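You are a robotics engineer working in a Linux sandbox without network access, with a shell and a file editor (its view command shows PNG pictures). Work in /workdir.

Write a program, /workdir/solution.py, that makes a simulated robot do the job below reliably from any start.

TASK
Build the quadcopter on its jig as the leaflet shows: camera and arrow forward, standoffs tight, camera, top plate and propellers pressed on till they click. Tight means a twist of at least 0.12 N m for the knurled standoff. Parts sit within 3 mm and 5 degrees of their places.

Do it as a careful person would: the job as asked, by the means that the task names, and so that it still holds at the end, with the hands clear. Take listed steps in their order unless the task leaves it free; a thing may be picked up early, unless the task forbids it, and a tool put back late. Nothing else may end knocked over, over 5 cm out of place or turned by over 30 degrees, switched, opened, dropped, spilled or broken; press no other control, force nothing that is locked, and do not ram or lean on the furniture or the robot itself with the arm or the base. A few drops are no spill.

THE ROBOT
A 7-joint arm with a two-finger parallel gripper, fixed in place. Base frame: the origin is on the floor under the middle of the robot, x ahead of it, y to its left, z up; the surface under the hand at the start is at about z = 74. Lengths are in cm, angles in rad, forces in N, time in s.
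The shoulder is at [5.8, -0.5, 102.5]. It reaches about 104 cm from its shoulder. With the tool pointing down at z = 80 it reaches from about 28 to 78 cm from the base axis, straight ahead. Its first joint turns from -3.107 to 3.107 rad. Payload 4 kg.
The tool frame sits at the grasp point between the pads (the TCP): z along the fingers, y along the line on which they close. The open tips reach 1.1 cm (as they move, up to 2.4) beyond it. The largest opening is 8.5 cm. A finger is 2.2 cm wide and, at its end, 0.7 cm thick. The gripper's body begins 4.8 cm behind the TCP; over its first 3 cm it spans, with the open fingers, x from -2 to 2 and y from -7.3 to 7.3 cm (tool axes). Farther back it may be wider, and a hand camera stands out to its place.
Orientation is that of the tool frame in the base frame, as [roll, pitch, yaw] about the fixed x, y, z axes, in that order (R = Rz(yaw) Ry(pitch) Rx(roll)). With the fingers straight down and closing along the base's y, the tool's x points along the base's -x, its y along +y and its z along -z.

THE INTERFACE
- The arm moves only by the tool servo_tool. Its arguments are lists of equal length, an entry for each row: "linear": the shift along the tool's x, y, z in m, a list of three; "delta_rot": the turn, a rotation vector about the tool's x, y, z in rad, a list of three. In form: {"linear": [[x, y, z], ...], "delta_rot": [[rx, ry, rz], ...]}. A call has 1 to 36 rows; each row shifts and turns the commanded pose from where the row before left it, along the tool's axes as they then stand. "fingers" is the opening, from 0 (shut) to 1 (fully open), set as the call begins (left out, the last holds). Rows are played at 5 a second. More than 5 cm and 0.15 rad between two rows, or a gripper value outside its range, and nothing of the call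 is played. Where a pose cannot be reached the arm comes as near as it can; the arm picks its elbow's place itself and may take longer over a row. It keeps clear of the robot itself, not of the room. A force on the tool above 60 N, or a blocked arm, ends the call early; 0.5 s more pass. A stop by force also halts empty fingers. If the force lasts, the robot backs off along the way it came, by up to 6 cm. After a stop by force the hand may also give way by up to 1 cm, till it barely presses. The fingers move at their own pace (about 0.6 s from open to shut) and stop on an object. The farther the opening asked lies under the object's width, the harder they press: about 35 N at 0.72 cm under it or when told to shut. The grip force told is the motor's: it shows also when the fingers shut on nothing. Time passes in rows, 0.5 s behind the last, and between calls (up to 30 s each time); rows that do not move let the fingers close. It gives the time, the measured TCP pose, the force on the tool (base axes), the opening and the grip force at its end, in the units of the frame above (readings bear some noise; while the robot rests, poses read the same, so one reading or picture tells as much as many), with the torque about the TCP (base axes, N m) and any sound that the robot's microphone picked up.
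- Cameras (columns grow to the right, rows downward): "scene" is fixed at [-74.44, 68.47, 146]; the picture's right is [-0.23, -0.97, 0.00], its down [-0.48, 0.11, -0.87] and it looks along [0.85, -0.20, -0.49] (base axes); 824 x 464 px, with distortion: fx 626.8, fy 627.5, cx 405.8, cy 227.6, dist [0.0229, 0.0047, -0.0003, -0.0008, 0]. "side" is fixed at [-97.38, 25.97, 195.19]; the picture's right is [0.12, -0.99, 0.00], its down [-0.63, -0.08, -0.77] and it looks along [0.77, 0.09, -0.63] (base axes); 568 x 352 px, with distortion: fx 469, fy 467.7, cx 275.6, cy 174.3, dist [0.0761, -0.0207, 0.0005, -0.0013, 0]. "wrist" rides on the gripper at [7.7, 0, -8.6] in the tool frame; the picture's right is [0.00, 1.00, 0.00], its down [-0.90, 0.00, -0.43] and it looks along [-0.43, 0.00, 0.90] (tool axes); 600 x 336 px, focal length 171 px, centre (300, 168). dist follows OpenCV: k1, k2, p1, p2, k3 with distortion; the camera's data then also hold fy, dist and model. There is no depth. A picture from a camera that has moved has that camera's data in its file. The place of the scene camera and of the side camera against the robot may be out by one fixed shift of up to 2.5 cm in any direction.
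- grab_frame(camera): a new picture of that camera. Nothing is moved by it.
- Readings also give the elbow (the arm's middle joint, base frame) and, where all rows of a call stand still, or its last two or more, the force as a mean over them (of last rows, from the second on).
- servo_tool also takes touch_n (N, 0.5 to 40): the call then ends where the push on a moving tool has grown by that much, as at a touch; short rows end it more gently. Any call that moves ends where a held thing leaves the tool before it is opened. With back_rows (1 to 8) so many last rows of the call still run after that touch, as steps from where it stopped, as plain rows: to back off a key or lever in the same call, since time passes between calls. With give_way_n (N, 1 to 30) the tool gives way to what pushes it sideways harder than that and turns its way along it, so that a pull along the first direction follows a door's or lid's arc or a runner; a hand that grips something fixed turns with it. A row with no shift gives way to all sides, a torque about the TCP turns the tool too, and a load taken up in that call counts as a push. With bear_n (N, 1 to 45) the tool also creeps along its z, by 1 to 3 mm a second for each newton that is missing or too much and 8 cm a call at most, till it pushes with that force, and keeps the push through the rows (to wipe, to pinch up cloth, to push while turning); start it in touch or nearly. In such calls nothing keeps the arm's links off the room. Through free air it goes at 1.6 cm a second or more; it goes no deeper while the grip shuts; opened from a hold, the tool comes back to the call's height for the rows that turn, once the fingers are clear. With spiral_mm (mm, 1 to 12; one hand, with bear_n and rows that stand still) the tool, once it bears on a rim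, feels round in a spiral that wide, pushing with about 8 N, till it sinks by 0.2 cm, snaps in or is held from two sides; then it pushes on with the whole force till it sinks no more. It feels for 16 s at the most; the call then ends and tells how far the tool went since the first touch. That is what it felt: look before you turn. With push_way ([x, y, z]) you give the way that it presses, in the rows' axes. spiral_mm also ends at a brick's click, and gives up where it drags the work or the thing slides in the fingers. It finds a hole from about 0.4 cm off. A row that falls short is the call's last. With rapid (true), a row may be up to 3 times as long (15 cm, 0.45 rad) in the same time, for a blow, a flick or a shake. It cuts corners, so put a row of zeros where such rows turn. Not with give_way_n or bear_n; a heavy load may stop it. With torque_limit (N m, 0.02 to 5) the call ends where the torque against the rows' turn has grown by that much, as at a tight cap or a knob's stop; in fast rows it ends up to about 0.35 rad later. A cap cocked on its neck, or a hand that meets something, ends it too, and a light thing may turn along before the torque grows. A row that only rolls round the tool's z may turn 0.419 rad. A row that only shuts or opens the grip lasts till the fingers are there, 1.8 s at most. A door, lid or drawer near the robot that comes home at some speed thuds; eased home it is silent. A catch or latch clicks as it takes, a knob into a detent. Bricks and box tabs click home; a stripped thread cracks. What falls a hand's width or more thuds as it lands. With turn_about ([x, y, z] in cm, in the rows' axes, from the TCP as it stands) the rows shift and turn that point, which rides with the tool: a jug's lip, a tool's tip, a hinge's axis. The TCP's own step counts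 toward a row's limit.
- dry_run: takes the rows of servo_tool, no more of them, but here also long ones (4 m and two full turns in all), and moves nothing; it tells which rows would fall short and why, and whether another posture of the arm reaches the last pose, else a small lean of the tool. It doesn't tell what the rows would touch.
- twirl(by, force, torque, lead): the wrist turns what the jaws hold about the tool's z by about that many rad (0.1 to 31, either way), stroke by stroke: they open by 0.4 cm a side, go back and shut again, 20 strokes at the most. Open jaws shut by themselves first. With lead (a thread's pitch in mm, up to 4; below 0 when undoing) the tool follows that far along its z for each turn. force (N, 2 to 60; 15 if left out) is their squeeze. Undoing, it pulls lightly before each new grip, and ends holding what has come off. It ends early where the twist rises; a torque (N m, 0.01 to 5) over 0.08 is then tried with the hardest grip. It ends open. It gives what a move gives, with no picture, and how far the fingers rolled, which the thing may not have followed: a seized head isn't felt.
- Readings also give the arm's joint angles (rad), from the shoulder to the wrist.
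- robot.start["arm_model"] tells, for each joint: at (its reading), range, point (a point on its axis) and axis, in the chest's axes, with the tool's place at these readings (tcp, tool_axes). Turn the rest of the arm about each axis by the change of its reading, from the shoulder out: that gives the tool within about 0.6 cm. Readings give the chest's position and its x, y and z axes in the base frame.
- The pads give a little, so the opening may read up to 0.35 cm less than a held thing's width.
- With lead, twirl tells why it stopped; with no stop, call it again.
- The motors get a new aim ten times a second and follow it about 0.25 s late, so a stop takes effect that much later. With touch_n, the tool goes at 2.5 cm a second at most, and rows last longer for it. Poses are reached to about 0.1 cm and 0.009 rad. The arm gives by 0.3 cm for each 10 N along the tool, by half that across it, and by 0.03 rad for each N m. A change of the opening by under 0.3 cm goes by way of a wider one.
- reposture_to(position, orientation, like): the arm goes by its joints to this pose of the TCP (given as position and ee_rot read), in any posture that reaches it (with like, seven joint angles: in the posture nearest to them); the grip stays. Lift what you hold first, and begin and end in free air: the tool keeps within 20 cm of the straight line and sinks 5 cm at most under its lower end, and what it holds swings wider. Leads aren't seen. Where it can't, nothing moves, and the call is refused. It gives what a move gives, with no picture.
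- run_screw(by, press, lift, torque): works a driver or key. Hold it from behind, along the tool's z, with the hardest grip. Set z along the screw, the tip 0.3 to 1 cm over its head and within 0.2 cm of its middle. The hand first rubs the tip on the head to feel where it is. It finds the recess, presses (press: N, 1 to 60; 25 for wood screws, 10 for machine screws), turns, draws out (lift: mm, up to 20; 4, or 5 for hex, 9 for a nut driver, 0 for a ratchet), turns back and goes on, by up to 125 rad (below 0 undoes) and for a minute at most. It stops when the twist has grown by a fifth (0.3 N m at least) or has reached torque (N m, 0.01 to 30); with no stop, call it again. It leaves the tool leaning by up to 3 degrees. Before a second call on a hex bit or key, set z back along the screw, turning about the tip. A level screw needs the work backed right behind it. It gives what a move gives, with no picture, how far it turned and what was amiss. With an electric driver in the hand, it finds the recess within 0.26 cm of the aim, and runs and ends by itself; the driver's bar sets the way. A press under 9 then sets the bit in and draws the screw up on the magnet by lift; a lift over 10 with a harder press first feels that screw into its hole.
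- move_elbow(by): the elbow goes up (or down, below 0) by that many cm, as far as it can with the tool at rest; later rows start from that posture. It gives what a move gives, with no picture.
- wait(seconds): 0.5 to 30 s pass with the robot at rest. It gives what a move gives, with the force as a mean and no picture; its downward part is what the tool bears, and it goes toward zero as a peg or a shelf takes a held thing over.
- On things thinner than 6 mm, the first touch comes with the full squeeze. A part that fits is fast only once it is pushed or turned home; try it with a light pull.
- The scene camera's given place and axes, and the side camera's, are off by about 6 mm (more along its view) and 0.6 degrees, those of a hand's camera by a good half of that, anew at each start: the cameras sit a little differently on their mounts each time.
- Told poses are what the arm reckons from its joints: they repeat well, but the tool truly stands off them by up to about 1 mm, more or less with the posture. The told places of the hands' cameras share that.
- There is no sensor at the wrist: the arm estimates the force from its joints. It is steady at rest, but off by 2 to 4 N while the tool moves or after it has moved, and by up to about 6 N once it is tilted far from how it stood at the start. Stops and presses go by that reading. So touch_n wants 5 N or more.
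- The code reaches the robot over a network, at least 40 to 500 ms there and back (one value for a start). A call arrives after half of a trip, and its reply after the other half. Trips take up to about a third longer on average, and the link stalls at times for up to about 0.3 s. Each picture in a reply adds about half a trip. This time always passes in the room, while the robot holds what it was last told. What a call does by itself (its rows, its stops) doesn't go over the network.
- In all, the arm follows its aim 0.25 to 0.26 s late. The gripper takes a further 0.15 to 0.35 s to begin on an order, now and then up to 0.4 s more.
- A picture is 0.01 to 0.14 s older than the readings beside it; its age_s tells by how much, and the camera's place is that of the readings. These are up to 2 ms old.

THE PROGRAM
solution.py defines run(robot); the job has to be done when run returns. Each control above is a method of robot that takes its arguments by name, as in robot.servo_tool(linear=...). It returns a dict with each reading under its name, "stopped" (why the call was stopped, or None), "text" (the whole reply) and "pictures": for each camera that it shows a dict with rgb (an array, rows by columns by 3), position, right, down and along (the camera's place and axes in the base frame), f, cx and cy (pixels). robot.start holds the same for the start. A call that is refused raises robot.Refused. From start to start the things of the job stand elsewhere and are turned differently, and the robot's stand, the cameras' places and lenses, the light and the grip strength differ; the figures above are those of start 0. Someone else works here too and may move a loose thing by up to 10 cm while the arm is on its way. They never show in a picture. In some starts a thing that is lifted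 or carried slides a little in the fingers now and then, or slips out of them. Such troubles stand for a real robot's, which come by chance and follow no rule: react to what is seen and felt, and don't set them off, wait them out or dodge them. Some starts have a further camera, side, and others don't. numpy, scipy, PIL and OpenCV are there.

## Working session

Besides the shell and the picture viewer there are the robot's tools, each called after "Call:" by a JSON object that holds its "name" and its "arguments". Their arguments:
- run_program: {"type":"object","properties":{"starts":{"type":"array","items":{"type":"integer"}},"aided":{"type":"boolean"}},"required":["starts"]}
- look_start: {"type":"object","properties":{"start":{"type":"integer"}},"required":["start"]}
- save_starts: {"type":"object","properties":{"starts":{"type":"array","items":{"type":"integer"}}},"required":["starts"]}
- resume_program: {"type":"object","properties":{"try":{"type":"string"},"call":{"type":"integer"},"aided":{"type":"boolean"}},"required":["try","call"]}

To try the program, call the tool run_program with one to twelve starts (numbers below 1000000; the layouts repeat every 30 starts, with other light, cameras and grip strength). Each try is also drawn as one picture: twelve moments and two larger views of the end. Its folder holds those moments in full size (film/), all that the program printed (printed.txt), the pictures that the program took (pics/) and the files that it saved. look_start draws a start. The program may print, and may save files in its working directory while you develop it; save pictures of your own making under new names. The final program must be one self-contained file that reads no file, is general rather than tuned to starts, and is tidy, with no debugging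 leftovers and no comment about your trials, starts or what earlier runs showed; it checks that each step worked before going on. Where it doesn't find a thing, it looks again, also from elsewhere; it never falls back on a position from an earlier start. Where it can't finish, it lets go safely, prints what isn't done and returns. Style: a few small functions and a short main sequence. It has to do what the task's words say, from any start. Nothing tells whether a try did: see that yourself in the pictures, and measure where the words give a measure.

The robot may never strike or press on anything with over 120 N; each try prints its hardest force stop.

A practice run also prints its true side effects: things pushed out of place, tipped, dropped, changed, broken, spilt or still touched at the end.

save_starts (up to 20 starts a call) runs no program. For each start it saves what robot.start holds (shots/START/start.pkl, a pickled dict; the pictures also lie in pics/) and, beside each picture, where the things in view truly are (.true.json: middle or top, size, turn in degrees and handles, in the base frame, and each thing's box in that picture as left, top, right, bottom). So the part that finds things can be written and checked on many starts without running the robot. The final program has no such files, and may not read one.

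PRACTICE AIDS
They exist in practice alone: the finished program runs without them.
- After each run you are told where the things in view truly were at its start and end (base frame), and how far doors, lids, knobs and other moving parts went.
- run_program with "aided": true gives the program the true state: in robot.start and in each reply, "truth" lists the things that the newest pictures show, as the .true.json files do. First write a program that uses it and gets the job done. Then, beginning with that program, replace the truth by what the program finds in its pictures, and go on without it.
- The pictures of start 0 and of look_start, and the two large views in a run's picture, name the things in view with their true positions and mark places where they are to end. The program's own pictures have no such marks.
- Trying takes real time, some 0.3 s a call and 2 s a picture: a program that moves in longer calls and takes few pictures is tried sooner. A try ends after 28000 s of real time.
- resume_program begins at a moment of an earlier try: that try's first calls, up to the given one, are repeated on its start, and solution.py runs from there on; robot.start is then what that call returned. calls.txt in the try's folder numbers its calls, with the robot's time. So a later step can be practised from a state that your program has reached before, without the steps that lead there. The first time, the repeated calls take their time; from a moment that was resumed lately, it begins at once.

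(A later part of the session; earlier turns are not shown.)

View /tmp/a.png

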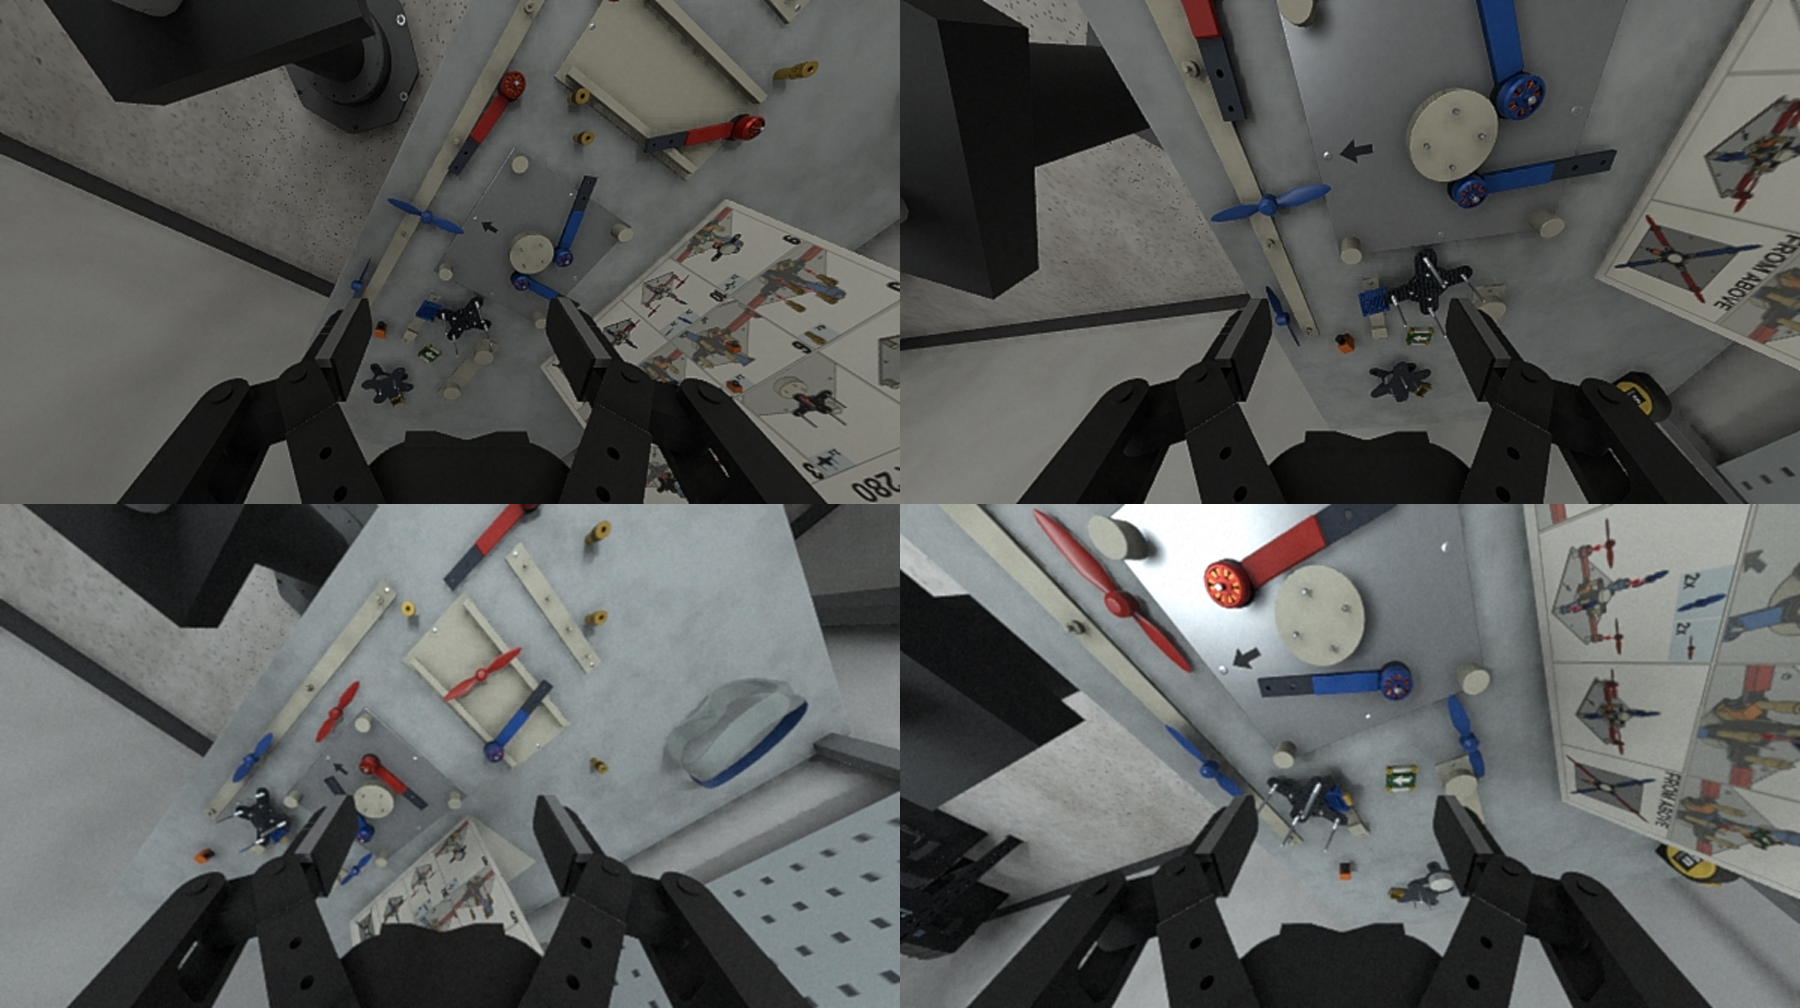

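```bash
cd /workdir; ls; ls dev
```

```text
dev
pics
runs
shots
solution.py
start0
ba.py
dims.pkl
dims.py
he22.npy
pm.py
s1_shapes.py
s3_sight.py
u.py
x_base.py
```

```bash
cd /workdir/dev; cat s1_shapes.py; cat s3_sight.py
```

```text
import numpy as np
import cv2
from scipy.spatial import ConvexHull
from scipy.spatial.transform import Rotation

# Lengths are in cm, angles in rad, poses are 4 x 4 matrices.

X, Y, Z = np.eye(3)
QUARTERS = np.pi / 2 * np.arange(4)
DIAGONALS = QUARTERS + np.pi / 4


# ---------------------------------------------------------------- poses

def pose(at=(0, 0, 0), turn=(0, 0, 0)):
    T = np.eye(4)
    T[:3, :3], T[:3, 3] = Rotation.from_rotvec(np.array(turn, float)).as_matrix(), at
    return T


def yawed(angle):
    return pose(turn=angle * Z)


def inv(T):
    return np.linalg.inv(T)


def place(T, points):
    return np.asarray(points) @ T[:3, :3].T + T[:3, 3]


def shifted(T, by):
    return pose(by) @ T


def turn_of(T):
    return Rotation.from_matrix(T[:3, :3]).as_rotvec()


def unit(v):
    return v / np.maximum(np.linalg.norm(v, axis=-1, keepdims=True), 1e-9)


def norm(v):
    return np.linalg.norm(v, axis=-1)


def wrap(angle):
    return (angle + np.pi) % (2 * np.pi) - np.pi


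def polar(radius, angle, z=0.0):
    return np.array([radius * np.cos(angle), radius * np.sin(angle), z])


def ramp(value, low, high):
    return np.clip((value - low) / (high - low), 0, 1)


def tilt_of(T):
    return np.arccos(np.clip(T[2, 2], -1, 1))


def swing(a, b):
    """The shortest turn that takes direction a to direction b."""
    axis = np.cross(a, b)
    return unit(axis) * np.arctan2(norm(axis), a @ b)


# ---------------------------------------------------------------- shapes

PAINTS = RED, BLUE, ORANGE, GOLD, GREEN, DARK, BEIGE, WHITE, STEEL, GREY = range(10)


def box(x, y, z, paint):
    return np.array([[a, b, c] for a in x for b in y for c in z], float), paint


def disc(radius, z, paint, at=(0, 0), top=None, sides=24):
    angles = np.arange(sides) * 2 * np.pi / sides
    return np.array([polar(r, a, h) + [*at, 0] for r, h in zip((radius, top or radius), z) for a in angles]), paint


def lobe(reach, radius, z, paint):
    tip = [polar(radius, a) + reach * X for a in np.linspace(-np.pi / 2, np.pi / 2, 13)]
    return np.array([p + h * Z for p in tip + [radius * Y, -radius * Y] for h in z]), paint


def moved(T, *pieces):
    return [(place(T, corners), paint) for corners, paint in pieces]


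def around(angles, *pieces):
    return [piece for angle in angles for piece in moved(yawed(angle), *pieces)]


class Shape:
    """A body of convex painted pieces, with points along its edges and over its skin."""

    def __init__(self, pieces, pitch=0.2):
        self.solids, edges, skin = [], [], []
        for number, (corners, paint) in enumerate(pieces):
            hull = ConvexHull(corners)
            planes = hull.equations[np.unique(hull.equations.round(4), axis=0, return_index=True)[1]]
            middle = (corners.min(0) + corners.max(0)) / 2
            self.solids.append((planes, middle, norm(corners - middle).max(), paint))
            edges += [np.c_[e, np.full((len(e), 2), (paint, number))] for e in self.hull_edges(hull, pitch)]
            skin += [np.c_[s, np.full((len(s), 2), (paint, number))] for s in self.hull_skin(hull, pitch)]
        self.middles = np.array([solid[1] for solid in self.solids])
        self.radii = np.array([solid[2] for solid in self.solids])
        edges, skin = np.vstack(edges), np.vstack(skin)
        edges = edges[~self.buried(edges[:, :3] + 0.02 * unit(edges[:, 6:9] + edges[:, 9:12]))]
        skin = skin[~self.buried(skin[:, :3] + 0.02 * skin[:, 3:6])]
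        self.edge, self.along, self.left, self.right = np.split(edges[:, :12], 4, axis=1)
        self.edge_paint, self.edge_piece = edges[:, 12:].astype(int).T
        self.skin, self.facing, self.skin_paint = skin[:, :3], skin[:, 3:6], skin[:, 6].astype(int)
        self.corners = np.vstack([corners for corners, _ in pieces])
        self.middle = (self.corners.min(0) + self.corners.max(0)) / 2
        self.radius = norm(self.corners - self.middle).max()

    @staticmethod
    def hull_edges(hull, pitch):
        for i, (corners, neighbours) in enumerate(zip(hull.simplices, hull.neighbors)):
            for k, j in enumerate(neighbours):
                left, right = hull.equations[[i, j], :3]
                if i < j and left @ right < 0.99999:
                    a, b = hull.points[np.delete(corners, k)]
                    n = max(1, round(norm(b - a) / pitch))
                    points = a + np.outer(np.arange(n) + 0.5, b - a) / n
                    yield np.c_[points, np.tile(np.r_[unit(b - a), left, right], (n, 1))]

    @staticmethod
    def hull_skin(hull, pitch):
        chance = np.random.default_rng(0)
        for (a, b, c), plane in zip(hull.points[hull.simplices], hull.equations):
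            n = int(norm(np.cross(b - a, c - a)) / 2 / pitch ** 2 + chance.random())
            yield np.c_[chance.dirichlet((1, 1, 1), n) @ [a, b, c], np.tile(plane[:3], (n, 1))]

    def depth(self, points):
        """How far the points are outside the body, at the least (below 0: inside)."""
        least = np.full(len(points), np.inf)
        for planes, middle, radius, _ in self.solids:
            least = np.minimum(least, (points @ planes[:, :3].T + planes[:, 3]).max(1))
        return least

    def buried(self, points):
        return self.depth(points) < 0

    def cast(self, eye, rays):
        """Distance to, and paint of, the first piece on each unit ray (inf and GREY where there is none)."""
        first, paints = np.full(len(rays), np.inf), np.full(len(rays), GREY)
        to = self.middles - eye
        near = (to ** 2).sum(1)[:, None] - (to @ rays.T) ** 2 < self.radii[:, None] ** 2
        for k in np.flatnonzero(near.any(1)):
            planes, _, _, paint = self.solids[k]
            which = np.flatnonzero(near[k])
            slope = rays[which] @ planes[:, :3].T + 1e-12
            cut = -(planes[:, :3] @ eye + planes[:, 3]) / slope
            enter = np.where(slope < 0, cut, 0).max(1)
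            hit = (enter < np.where(slope > 0, cut, np.inf).min(1)) & (enter < first[which])
            first[which[hit]], paints[which[hit]] = enter[hit], paint
        return first, paints


# ---------------------------------------------------------------- pictures

# Hue, hue tolerance, saturation range and brightness range of each paint; the bench has brightness 1.
LOOKS = np.array([[2, 9, .55, 1, .25, 9], [218, 12, .5, 1, .25, 9], [22, 6, .6, 1, .5, 9], [46, 9, .45, 1, .3, 9],
                  [135, 25, .4, 1, .15, 9], [0, 180, 0, .45, 0, .5], [48, 22, .11, .33, .45, 9],
                  [0, 180, 0, .2, 1.15, 9], [0, 180, 0, .2, .5, 9], [0, 180, 0, .1, .65, 9]], np.float32)


def likeness(colours, paint):
    """How much the colours look like the paint, from 0 to 1."""
    hsv = cv2.cvtColor(np.float32(colours).reshape(-1, 1, 3), cv2.COLOR_RGB2HSV).reshape(colours.shape)
    hue, sat, bright = np.moveaxis(hsv, -1, 0)
    middle, spread, sat_low, sat_high, low, high = np.moveaxis(LOOKS[paint], -1, 0)
    return (ramp(abs((hue - middle + 180) % 360 - 180), spread + 9, spread)
            * ramp(sat, 0.55 * sat_low - 0.01, sat_low) * ramp(sat, sat_high + 0.15, sat_high)
            * ramp(bright, 0.6 * low - 0.01, low) * ramp(bright, 1.45 * high, high))


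class View:
    """A picture of the hand camera. `mount` corrects the told camera pose and is shared by all views."""

    def __init__(self, picture, tool, width, mount):
        rgb = np.float32(picture["rgb"])
        upper = rgb[:int(0.58 * len(rgb)):3, ::3].reshape(-1, 3)
        level = upper.mean(1)
        plain = (level > np.percentile(level, 35)) & (np.ptp(upper, axis=1) < 0.25 * level)
        self.white = np.median(upper[plain] if plain.any() else upper, axis=0)
        self.rgb, self.tool, self.width, self.mount = np.uint8(rgb), tool, width, mount
        self.told = pose(picture["position"])
        self.told[:3, :3] = Rotation.from_matrix(np.c_[picture["right"], picture["down"], picture["along"]]).as_matrix()
        self.focal, self.centre = picture["f"], np.array([picture["cx"], picture["cy"]]) - 0.5
        self.size = np.array(rgb.shape[1::-1])

    @property
    def camera(self):
        return self.told @ self.mount

    @property
    def image(self):
        return self.rgb / self.white

    def pixels(self, points):
        local = place(inv(self.camera), points)
        return self.centre + self.focal * local[..., :2] / np.maximum(local[..., 2:], 1e-3)

    def shows(self, pixels, margin=1):
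        return ((pixels >= margin) & (pixels <= self.size - 1 - margin)).all(-1)

    def colours(self, pixels):
        return sample(self.image, pixels)

    def cast(self, things, points):
        """Distance to and paint of what is seen first toward each point."""
        eye = self.camera[:3, 3]
        rays = unit(points - eye)
        first, paints = np.full(len(rays), np.inf), np.full(len(rays), GREY)
        for shape, T in things:
            distance, paint = shape.cast(place(inv(T), eye), rays @ T[:3, :3])
            paints = np.where(distance < first, paint, paints)
            first = np.minimum(first, distance)
        return first, paints

    @property
    def hand(self):
        return hand_shape(round(self.width, 1)), self.tool


def sample(image, pixels):
    grid = np.float32(pixels).reshape(len(pixels), -1, 2)
    return cv2.remap(image, grid, None, cv2.INTER_LINEAR, borderMode=cv2.BORDER_REPLICATE).reshape(
        pixels.shape[:-1] + image.shape[2:])


# ---------------------------------------------------------------- fitting shapes to edges

def outline(shape, T, view, others):
    """The shape's edge points that the view can see, with their outward normals and the paints on both sides."""
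    eye = place(inv(T), view.camera[:3, 3])
    sight = unit(shape.edge - eye)
    left, right = (sight * shape.left).sum(1), (sight * shape.right).sum(1)
    crease = (np.maximum(left, right) < -0.25) & ((shape.left * shape.right).sum(1) < 0.5)
    index = np.flatnonzero(((left * right < 0) | crease) & (shape.edge_paint != STEEL))
    points = place(T, shape.edge[index])
    keep = view.shows(view.pixels(points), 3) & (norm(np.cross(shape.along[index], sight[index])) > 0.3)
    index, points = index[keep], points[keep]
    out = unit(np.cross(shape.along[index], sight[index]))
    out *= np.sign((out * (shape.left + shape.right)[index]).sum(1))[:, None]
    out = out @ T[:3, :3].T
    distance = norm(points - view.camera[:3, 3])
    pixel = (distance / view.focal)[:, None] * out
    probes = np.vstack([points - 0.1 * pixel, points - 1.3 * pixel, points + 1.3 * pixel])
    own, paints = (a.reshape(3, -1) for a in view.cast([(shape, T)], probes))
    wide = np.vstack([points - 2 * pixel, points + 2 * pixel])
    foreign, beyond = (a.reshape(2, -1) for a in view.cast([view.hand, *others], wide))
    inner, outer = shape.edge_paint[index], np.where(own[2] < foreign[1], paints[2], beyond[1])
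    keep = (own[0] > distance - 0.15) & (foreign.min(0) > distance - 0.1) & (paints[1] == inner) & (outer != STEEL)
    keep &= (outer != inner) | (crease[index] & np.isin(inner, (BEIGE, WHITE, ORANGE)))
    return index[keep], out[keep], inner[keep], outer[keep]


def find_edges(view, points, out, inner, outer, reach):
    """Search the picture across each edge. Gives pixels, image normals, offsets along them and weights."""
    pixels = view.pixels(points)
    along = unit(view.pixels(points + 0.01 * np.cross(out, unit(points - view.camera[:3, 3]))) - pixels)
    normal = along[:, ::-1] * [1, -1]
    normal *= np.sign(((view.pixels(points + 0.01 * out) - pixels) * normal).sum(1))[:, None]
    steps = np.arange(-reach - 2, reach + 2.1, 0.5)
    line = pixels[:, None] + steps[:, None] * normal[:, None]
    colours = view.colours(line[:, :, None] + np.outer([-0.7, 0, 0.7], [1, 1]) * along[:, None, None]).mean(2)
    like = likeness(colours, inner[:, None])
    slope = norm(colours[:, 2:] - colours[:, :-2])
    before, here, after = slope[:, 2:-4], slope[:, 3:-3], slope[:, 4:-2]
    inside, outside = like[:, 1:-7], like[:, 7:-1]
    step = np.where((inner == outer)[:, None], 0.5 * inside * outside, inside * (1 - 0.85 * outside))
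    quality = (here >= before) * (here > after) * here / (here + 0.15) * (0.05 + step)
    best = (quality * np.exp(-0.5 * (steps[4:-4] / reach) ** 2)).argmax(1)
    at = np.arange(len(points)), best
    bend = np.minimum(before[at] - 2 * here[at] + after[at], -1e-6)
    offset = steps[4:-4][best] + np.clip(0.25 * (before[at] - after[at]) / bend, -0.25, 0.25)
    return pixels, normal, offset, quality[at]


class Edges:
    """The edges of one shape, as found in one view."""

    def __init__(self, shape, T, view, others, reach):
        self.view = view
        self.index, out, inner, outer = outline(shape, T, view, others)
        self.points = shape.edge[self.index]
        self.found = self.normal = np.zeros((0, 2))
        self.quality = np.zeros(0)
        if len(out):
            pixels, self.normal, offset, self.quality = find_edges(view, place(T, self.points), out, inner, outer, reach)
            self.found = pixels + offset[:, None] * self.normal

    def misfit(self, T):
        return ((self.view.pixels(place(T, self.points)) - self.found) * self.normal).sum(1)

    def slopes(self, T, pivot):
        """How the misfit changes with the shape's pose (about the pivot) and with the camera's mount."""
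        camera, points = self.view.camera, place(T, self.points)
        local = place(inv(camera), points)
        push = np.c_[self.normal, -(self.normal * local[:, :2]).sum(1) / local[:, 2]] * self.view.focal / local[:, 2:]
        world = push @ camera[:3, :3].T
        return np.c_[world, np.cross(points - pivot, world)], -np.c_[push, np.cross(local, push)]

    def weights(self, misfit, scale):
        return self.quality / (1 + (misfit / scale) ** 2) ** 2


def nudged(T, step, pivot):
    return pose(pivot + step[:3], step[3:]) @ pose(-pivot) @ T


def gap(T, origin, pivot):
    """The step that takes origin to T, about a pivot given in the shape's own frame."""
    return np.r_[place(T, pivot) - place(origin, pivot), turn_of(T @ inv(origin))]


def fit(shape, T, views, others=(), reaches=(6, 3, 2), slack=(2, 2, 1, .4, .4, .4), prior=None, axes=np.eye(3)):
    """Fit the pose to the views. slack tells how far it may stray from the prior, along and about the axes."""
    prior = T if prior is None else prior
    spring = np.kron(np.eye(2), axes.T) / np.array(slack)[:, None]
    spring = spring.T @ spring
    for reach in reaches:
        found = [Edges(shape, T, view, others, reach) for view in views]
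        for scale in (reach, 0.5 * reach, 0.4 * reach):
            pivot = place(T, shape.middle)
            H, g = spring.copy(), spring @ gap(T, prior, shape.middle)
            for edges in found:
                misfit, J = edges.misfit(T), edges.slopes(T, pivot)[0]
                weighted = J.T * edges.weights(misfit, scale)
                H, g = H + weighted @ J, g + weighted @ misfit
            T = nudged(T, -np.linalg.solve(H, g), pivot)
    return T, support(found, T)


def support(found, T):
    """The share of the expected edges that the pictures bear out."""
    hits = [ramp(e.quality, 0.05, 0.3) * ramp(abs(e.misfit(T)), 1.3, 0.5) for e in found]
    return sum(h.sum() for h in hits) / (sum(map(len, hits)) + 5)
```

```bash
cd /workdir/dev; cat pm.py; cat x_base.py; cat u.py; cat dims.py
```

```text
# parametric models (dev only)
from functools import lru_cache
def tip(w): return 1.1+np.sqrt(5.75**2-(w/2-.56)**2)-4.4
@lru_cache(None)
def hand_shape(w):
    y,t=w/2,tip(w)
    pad=box((-1.1,1.1),(y,y+.75),(t-3.8,t),DARK)
    back=(np.array([[a,b,c] for a in(-.8,.8) for b,c in[(y+.7,t-1),(y+1.5,t-2),(y+2,t-4),(y+.7,t-4)]]),DARK)
    link=(np.array([[a,b,c] for a in(-2,2) for b,c in[(y,t-3.8),(y+1.3,t-3.8),(y+3.1,t-5.5),(6.5,-9.5),(.5,-9.5),(.5,-8.3)]]),DARK)
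    return Shape(around([0,np.pi],pad,back,link)+[box((-3.1,3.1),(-2,2),(-9,-6.9),DARK),disc(3.8,(-16,-8.2),DARK)],.5)
D=dict(
 jig=dict(hr=3.4,hz=2.5,pr=1.1,pz=2.8,pd=14.,z=.6,a0=6.3,a1=7.7,a2=9.1,aw=.35,ah=1.0),
 bot=dict(r=2.85,d=4.5,l=1.3,t=.25),
 clamp=dict(r=2.85,d=4.5,l=1.3,t=.25,n=7.,nw=1.4,c=5.6,ci=1.0,co=1.3,h1=1.1,h2=.6,h3=.6),
 top=dict(r=2.6,d=4.5,l=1.1,t=.2,pr=2.,h=1.5),
 arm=dict(x0=1.35,w=.9,t=.5,s0=6.5,s1=12.4,sw=.9,sh=.75,pr=1.6,pt=.5,mr=1.4,m0=.9,m1=2.1,mt=1.1,m2=2.4,sz=0.),
 so=dict(r=.8,r0=.55,h0=1.8,h=3.2),
 cam=dict(a=.95,b=.93,h=2.1,lr=.6,lx=2.1,lz=1.3),
 esc=dict(a=1.75,b=1.75,z0=.1,z1=.3,sr=.33,h=.8,rx=1.15,r0=1.35,r1=1.8,rh=.8,cx=2.25,cr=.4,cz=.4,cl=.8,p=1.525),
 fc=dict(a=1.8,b=1.8,z0=.2,z1=.36,sr=.35,h=.72,rx=1.05,r0=1.35,r1=1.85,rh=.8,rz=.1,p=1.525,bx=1.1,by=.8,bz=.75,a0=-1.,a1=0.1,a2=1.1,aw=.22,ah=.68),
 prop=dict(r=.9,h=1.2,rt=.5,ht=1.7,z=.6,w0=.4,w1=.75,w2=.65,w3=.4,w4=.1,t0=.3,t1=.3,t2=.2,t3=.1,t4=.02,L=6.35),
)
class O:
    def __init__(s,d): s.__dict__.update(d)
def build(k,d=None,paint=RED):
    p=O(d or D[k])
    if k=='jig': return [disc(p.hr,(p.z,p.hz),BEIGE,sides=48)]+around(DIAGONALS,disc(p.pr,(p.z,p.pz),BEIGE,(p.pd,0)))+[box((p.a0,p.a1),(-p.aw,p.aw),(p.z-.01,p.z+.01),DARK),(np.array([[x,y,z] for x,y in[(p.a1,p.ah),(p.a1,-p.ah),(p.a2,0)] for z in(p.z-.01,p.z+.01)]),DARK)]
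    if k in('bot','clamp','top'):
        L=[disc(p.r,(0,p.t),DARK,sides=36)]+around(DIAGONALS,lobe(p.d,p.l,(0,p.t),DARK))
        if k=='bot': L+=around(DIAGONALS,disc(.2,(p.t,4.9),STEEL,(4.5,0),sides=6))
        if k=='clamp': L+=around(DIAGONALS,disc(.15,(p.t,2.2),STEEL,(2.157,0),sides=6))+[box((0,p.n),(-p.nw,p.nw),(0,p.t),DARK),box((p.c-p.ci,p.c+p.ci),(p.ci,p.co),(p.t,p.h1),GOLD),box((p.c-p.ci,p.c+p.ci),(-p.co,-p.ci),(p.t,p.h1),GOLD),box((p.c+p.ci,p.c+p.co),(-p.ci,p.ci),(p.t,p.h2),GOLD),box((p.c-p.co,p.c-p.ci),(-p.ci,p.ci),(p.t,p.h3),GOLD)]
        if k=='top': L+=[disc(p.pr,(p.t,p.h),WHITE,sides=36)]
        return L
    if k=='arm': return [box((p.x0,13),(-p.w,p.w),(0,p.t),DARK),box((p.s0,p.s1),(-p.sw,p.sw),(p.sz,p.sh),paint),disc(p.pr,(0,p.pt),DARK,(14,0)),disc(p.mr,(p.m0,p.m1),paint,(14,0)),disc(p.mr,(p.m1,p.m2),paint,(14,0),p.mt),disc(1.25,(p.pt,p.m0),DARK,(14,0)),disc(.25,(p.m2,3.2),STEEL,(14,0),sides=6)]
    if k=='so': return [disc(p.r0,(0,p.h0),GOLD),disc(p.r,(p.h0,p.h),GOLD)]
    if k=='cam': return [box((-p.a,p.a),(-p.b,p.b),(0,p.h),ORANGE)]+moved(pose((0,0,p.lz),np.pi/2*Y),disc(p.lr,(p.a,p.lx),DARK))
    if k=='esc': return [box((-p.a,p.a),(-p.b,p.b),(p.z0,p.z1),BLUE)]+around(QUARTERS,disc(p.sr,(0,p.h),BLUE,(p.p,p.p),sides=12))+around([0,np.pi],box((-p.rx,p.rx),(p.r0,p.r1),(p.z0,p.rh),BLUE))+moved(pose((-p.cx,0,p.cz),np.pi/2*X),disc(p.cr,(-p.cl,p.cl),GOLD,sides=12))
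    if k=='fc': return [box((-p.a,p.a),(-p.b,p.b),(p.z0,p.z1),GREEN)]+around(QUARTERS,disc(p.sr,(0,p.h),GOLD,(p.p,p.p),sides=12))+around([0,np.pi],box((-p.rx,p.rx),(p.r0,p.r1),(p.rz,p.rh),WHITE))+[box((-p.bx,p.bx),(-p.by,p.by),(p.z1,p.bz),GREEN),box((p.a0,p.a1),(-p.aw,p.aw),(p.bz-.01,p.bz+.02),WHITE),(np.array([[x,y,z] for x,y in[(p.a1,p.ah),(p.a1,-p.ah),(p.a2,0)] for z in(p.bz-.01,p.bz+.02)]),WHITE)]
    if k=='prop':
        S=[np.array([[x,s*w,p.z+s*t+e] for s in(-1,1) for e in(-.04,.04)]) for x,w,t in zip((.85,2.7,4.5,5.7,p.L),(p.w0,p.w1,p.w2,p.w3,p.w4),(p.t0,p.t1,p.t2,p.t3,p.t4))]
        return [disc(p.r,(0,p.h),paint),disc(p.r,(p.h,p.ht),paint,top=p.rt)]+around([0,np.pi],*[(np.vstack(S[i:i+2]),paint) for i in range(4)])
import numpy as np, cv2, json, pickle, time
from scipy.spatial.transform import Rotation as Ro
UP=np.array([0,0,1.]); D0=np.diag([1.,-1,-1])
def rot(v): return Ro.from_rotvec(np.array(v,float)).as_matrix()
def wrap(a): return (a+np.pi)%(2*np.pi)-np.pi
def az(p): return np.arctan2(p[1],p[0]-6)
def tool(psi,lean=0.):
    # psi: heading of tool x (camera side); lean>0 swings the fingers toward the camera's side (camera rises)
    return rot(UP*psi)@rot([0,-lean,0])@D0
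def split(R):
    z=-R[:,2]; c=np.cross(UP,z); s=np.linalg.norm(c); sw=c/max(s,1e-9)*np.arctan2(s,z[2]); x=rot(-sw)@R[:,0]
    return sw,np.arctan2(x[1],x[0])
class Arm:
    def __init__(s, robot):
        s.r=robot; s.upd(robot.start); s.n=0; s.shots={}
    def upd(s,o):
        s.last=o; s.p=np.array(o['position'],float); s.R=Ro.from_euler('xyz',o['ee_rot']).as_matrix(); s.q=np.array(o['joint angles']); return o
    def rows(s,P,**k):
        L=[];D=[];p,R=s.p,s.R
        for p2,R2 in P:
            L.append(list(R.T@(p2-p)/100)); D.append(list(Ro.from_matrix(R.T@R2).as_rotvec())); p,R=p2,R2
        for i in range(0,len(L),36):
            o=s.upd(s.r.servo_tool(linear=L[i:i+36],delta_rot=D[i:i+36],**k))
        if 'reach' in o['text'] or o['stopped']: print('!!',o['stopped'],[l for l in o['text'].split('\n') if 'reach' in l],s.q)
        return o
    def path(s,p0,R0,q7,p,R,step,rstep):
        sw0,a0=split(R0); sw1,a1=split(R)
        a0=az(p0)+q7+wrap(a0-az(p0)-q7); a1=az(p)+wrap(a1-az(p))
        n=max(1,int(np.ceil(max(np.linalg.norm(p-p0)/step,(abs(a1-a0)+np.linalg.norm(sw1-sw0))/rstep))))
        return [(p0+(p-p0)*t,rot(sw0+(sw1-sw0)*t)@tool(a0+(a1-a0)*t)) for t in np.arange(1,n+1)/n],a1-az(p)
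    def go(s,p,R=None,step=4.5,rstep=0.14,via=None,**k):
        R=s.R if R is None else R; p=np.array(p,float); P=[]; p0,R0,q7=s.p,s.R,s.q[6]
        W=[(p,R)] if via is None else [(np.r_[s.p[:2],max(via,s.p[2])],s.R),(np.r_[p[:2],max(via,p[2])],R),(p,R)]
        for p1,R1 in W:
            Q,q7=s.path(p0,R0,q7,p1,R1,step,rstep); P+=Q; p0,R0=p1,R1
        return s.rows(P,**k)
    def pic(s,name,cam='wrist'):
        o=s.r.grab_frame(camera=cam); d=dict(o['pictures'][cam]); d.update(p=s.p,R=s.R,q=s.q,w=s.last['gripper_width'],truth=o.get('truth'))
        s.shots[name]=d; pickle.dump(d,open(f'{name}.pkl','wb')); return d
CAM=np.array([7.7,0,-8.6])
def view(target,psi,lean,ztcp,off=0.):
    # camera stands off cm (toward heading psi) from the target
    R=tool(psi,lean); c=R@CAM; p=np.array(target,float)+off*np.array([np.cos(psi),np.sin(psi),0])-c; p[2]=ztcp
    return p,R
import pickle, json, numpy as np, cv2
def load(s): return pickle.load(open(f'/workdir/shots/{s}/start.pkl','rb'))
def truth(s):
    T={}
    for c in ('scene','side','wrist'):
        try: d=json.load(open(f'/workdir/shots/{s}/pics/000_{c}.true.json'))
        except Exception as e: continue
        for t in d['things']: T[(t['name'],tuple(t['centre']))]=t
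    return list(T.values())
def ray(p,u,v):
    K=np.array([[p['f'],0,p['cx']],[0,p.get('fy',p['f']),p['cy']],[0,0,1.]])
    x,y=cv2.undistortPoints(np.array([[[u,v]]],float),K,np.array(p.get('dist',[0]*5),float))[0,0]
    return x*np.array(p['right'])+y*np.array(p['down'])+np.array(p['along'])
def hit(p,u,v,z):
    r=ray(p,u,v);o=np.array(p['position']);return o+r*(z-o[2])/r[2]
def W(path): return pickle.load(open(path,'rb'))['pictures']['wrist']
def tri(obs):
    A=np.zeros((3,3));b=np.zeros(3)
    for p,u,v in obs:
        r=ray(p,u,v);r/=np.linalg.norm(r);M=np.eye(3)-np.outer(r,r);A+=M;b+=M@p['position']
    return np.linalg.solve(A,b)
def proj(p,X):
    d=np.asarray(X,float)-p['position'];z=d@p['along']
    return np.stack([p['cx']+p['f']*(d@p['right'])/z,p['cy']+p['f']*(d@p['down'])/z],-1)
def sheet(ims,cols,path,fx=1):
    ims=[cv2.resize(np.ascontiguousarray(i),None,fx=fx,fy=fx,interpolation=cv2.INTER_CUBIC) for i in ims]
    h=max(i.shape[0] for i in ims);w=max(i.shape[1] for i in ims)
    ims=[np.pad(i,((0,h-i.shape[0]),(0,w-i.shape[1]),(0,0))) for i in ims]
    while len(ims)%cols: ims.append(ims[0]*0)
    cv2.imwrite(path,np.vstack([np.hstack(ims[i:i+cols]) for i in range(0,len(ims),cols)])[...,::-1])
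def P(run,n): return pickle.load(open(f'/workdir/runs/{run}/{n}.pkl','rb'))
def gain(im,g=1.4): return np.clip(im.astype(float)*g,0,255).astype(np.uint8)
def crop(p,c,r,size=420,g=1.4):
    """virtual camera aimed at c showing +-r cm, world-up upright"""
    c=np.array(c,float);f=c-p['position'];D=np.linalg.norm(f);f/=D
    up=np.array([0,0,1.]) if abs(f[2])<.97 else np.array(p['down'])
    x=np.cross(f,up);x/=np.linalg.norm(x);y=np.cross(f,x)
    u,v=np.meshgrid(np.linspace(-r,r,size),np.linspace(-r,r,size))
    uv=proj(p,c+u[...,None]*x+v[...,None]*y).astype(np.float32)
    return gain(cv2.remap(p['rgb'],uv[...,0]-.5,uv[...,1]-.5,cv2.INTER_CUBIC),g)
import sys; sys.path.insert(0,'/workdir/dev')
from u import *
for f in('s1_shapes','s3_sight','pm'): exec(open(f'/workdir/dev/{f}.py').read())
import glob,os
x=np.load('/workdir/dev/he22.npy'); mount=pose(x[:3],x[3:])
def mk(p,mount):
    T=np.eye(4);T[:3,:3]=p['R'];T[:3,3]=p['p'];return View(p,T,p['w'],mount)
V={os.path.basename(f)[:-4]:mk(pickle.load(open(f,'rb')),mount) for f in sorted(glob.glob('/workdir/runs/004_start22/*.pkl'))}
def pz(c,yaw,off=0): return pose(c,np.radians(yaw)*Z)@pose((off,0,0))
T=dict(jig=pz((36.64,43.77,74),-135),bot=pz((39.3,52.4,74.6),-137),clamp=pz((62.1,1.1,74),-53,-1.25),top=pz((60.6,14.7,74),-83),arm=pz((37.2,36.2,74.6),-47,-8.48),so=pz((24.9,52.9,74),0),cam=pz((77.7,21.4,74),67-90,-.6),esc=pz((43.9,25,75.2),-135,.4),fc=pz((49,31.5,74),-68-90),prop=pz((-3.1,58,74),-40))
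def draw(v,sh,T,others=(),r=None,S=5):
    e=Edges(sh,T,v,others,2); uv=v.pixels(place(T,e.points)); c=v.pixels(place(T,sh.middle)); 
    r=r or int(np.abs(uv-c).max()+6) if len(uv) else 40; S=380/2/r
    M=np.array([[S,0,190-S*c[0]],[0,S,190-S*c[1]]]); im=gain(cv2.warpAffine(v.rgb,M,(380,380),flags=cv2.INTER_CUBIC),1.4)
    m=e.misfit(T)
    for p,q,mm in zip(uv,e.quality,m): cv2.circle(im,tuple(np.int32((M@[*p,1])*16)),16,(0,255,0) if q>.15 and abs(mm)<.7 else (255,0,255),-1,cv2.LINE_AA,4)
    return im
def views_of(k): return [v for n,v in V.items() if n[:-1]==k or (k=='jig' and n[:-1] in('arm','bot'))]
if __name__=='__main__':
    OT=lambda k:[(Shape(build(j),.5),T[j]) for j in('bot','arm','jig') if j!=k] if k in('bot','arm','jig') else []
    for k in T:
        sh=Shape(build(k),.12); T[k],s=fit(sh,T[k],views_of(k),OT(k),(8,5,3,2)); print(k,T[k][:3,3].round(2),np.degrees(Rotation.from_matrix(T[k][:3,:3]).as_euler('xyz')).round(1),round(s,2))
    for k in T:
        y=np.arctan2(T[k][1,0],T[k][0,0]); T[k]=pose(np.r_[T[k][:2,3],dict(bot=74.6,arm=74.6,esc=75.2).get(k,74)],y*Z)
    fixed={'jig':[], 'esc':['z0'],'fc':['z0']}
    for it in range(6):
        # joint: mount + z0 + per part (x,y,yaw,dims)
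        cols={}; n=7
        for k in T: cols[k]=n; n+=3+len(D[k])
        H=np.zeros((n,n)); g=np.zeros(n)
        for k in T:
            pcs=build(k); sh=Shape(pcs,.12); names=list(D[k]); dX=np.zeros((len(names),len(sh.edge),3))
            Wt=[]
            for i,(c,_) in enumerate(pcs):
                idx=np.flatnonzero(sh.edge_piece==i); w=np.zeros((len(idx),len(c)))
                for r,j in enumerate(idx):
                    d=c-sh.edge[j]; s=d@sh.along[j]; on=np.flatnonzero(norm(d-np.outer(s,sh.along[j]))<1e-5); a,b=on[s[on].argmin()],on[s[on].argmax()]
                    w[r,a],w[r,b]=s[b]/(s[b]-s[a]),-s[a]/(s[b]-s[a])
                Wt.append((idx,w))
            for a,nm in enumerate(names):
                p2=build(k,{**D[k],nm:D[k][nm]+.001})
                for (idx,w),(c,_),(c2,_) in zip(Wt,pcs,p2): dX[a,idx]=w@(c2-c)/.001
            ot=OT(k); allm=[]
            for v in views_of(k):
                e=Edges(sh,T[k],v,ot,3 if it<2 else 2); m=e.misfit(T[k]); Jp,Jm=e.slopes(T[k],T[k][:3,3]); J=np.zeros((len(m),n)); c=cols[k]
                J[:,:6]=Jm;  J[:,c:c+3]=Jp[:,[0,1,5]]; J[:,c+3:c+3+len(names)]=((dX[:,e.index]@T[k][:3,:3].T)*Jp[:,:3]).sum(2).T
                w=e.weights(m,[3,2,1.2,1,1,1][it]); H+=(J.T*w)@J; g+=(J.T*w)@m; allm.append(m[e.quality>.2])
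            if it==5: print(k,'med misfit',np.median(abs(np.concatenate(allm))).round(2))
        s=-np.linalg.solve(H+np.eye(n)*100,g); mount[:]=mount@pose(s[:3],s[3:6])
        for k in T:
            c=cols[k]; T[k]=nudged(T[k],np.array([s[c],s[c+1],s[6],0,0,s[c+2]]),T[k][:3,3])
            for a,nm in enumerate(D[k]): D[k][nm]+=s[c+3+a]
    print('mount',mount[:3,3].round(3),turn_of(mount).round(4),'z',T['jig'][2,3])
    L=[]
    for k in T:
        print(k,T[k][:3,3].round(2),np.degrees(turn_of(T[k])[2]).round(1),{a:round(float(b),2) for a,b in D[k].items()}); L.append(draw(views_of(k)[2],Shape(build(k),.15),T[k],OT(k)))
    for k in('bot','clamp','top','so','prop','jig'):
        sh=Shape(build(k),.15); o=[]
        for v in views_of(k):
            T2,_=fit(sh,T[k],[v],OT(k),(2,2),(1,1,.001,1e-4,1e-4,.1)); o.append(gap(T2,T[k],sh.middle)[[0,1,5]]*[10,10,57])
        print(k,' '.join(str(a.round(1)) for a in o))
    sheet(L,5,'/tmp/a.png'); pickle.dump((D,T,mount),open('/workdir/dev/dims.pkl','wb'))
```

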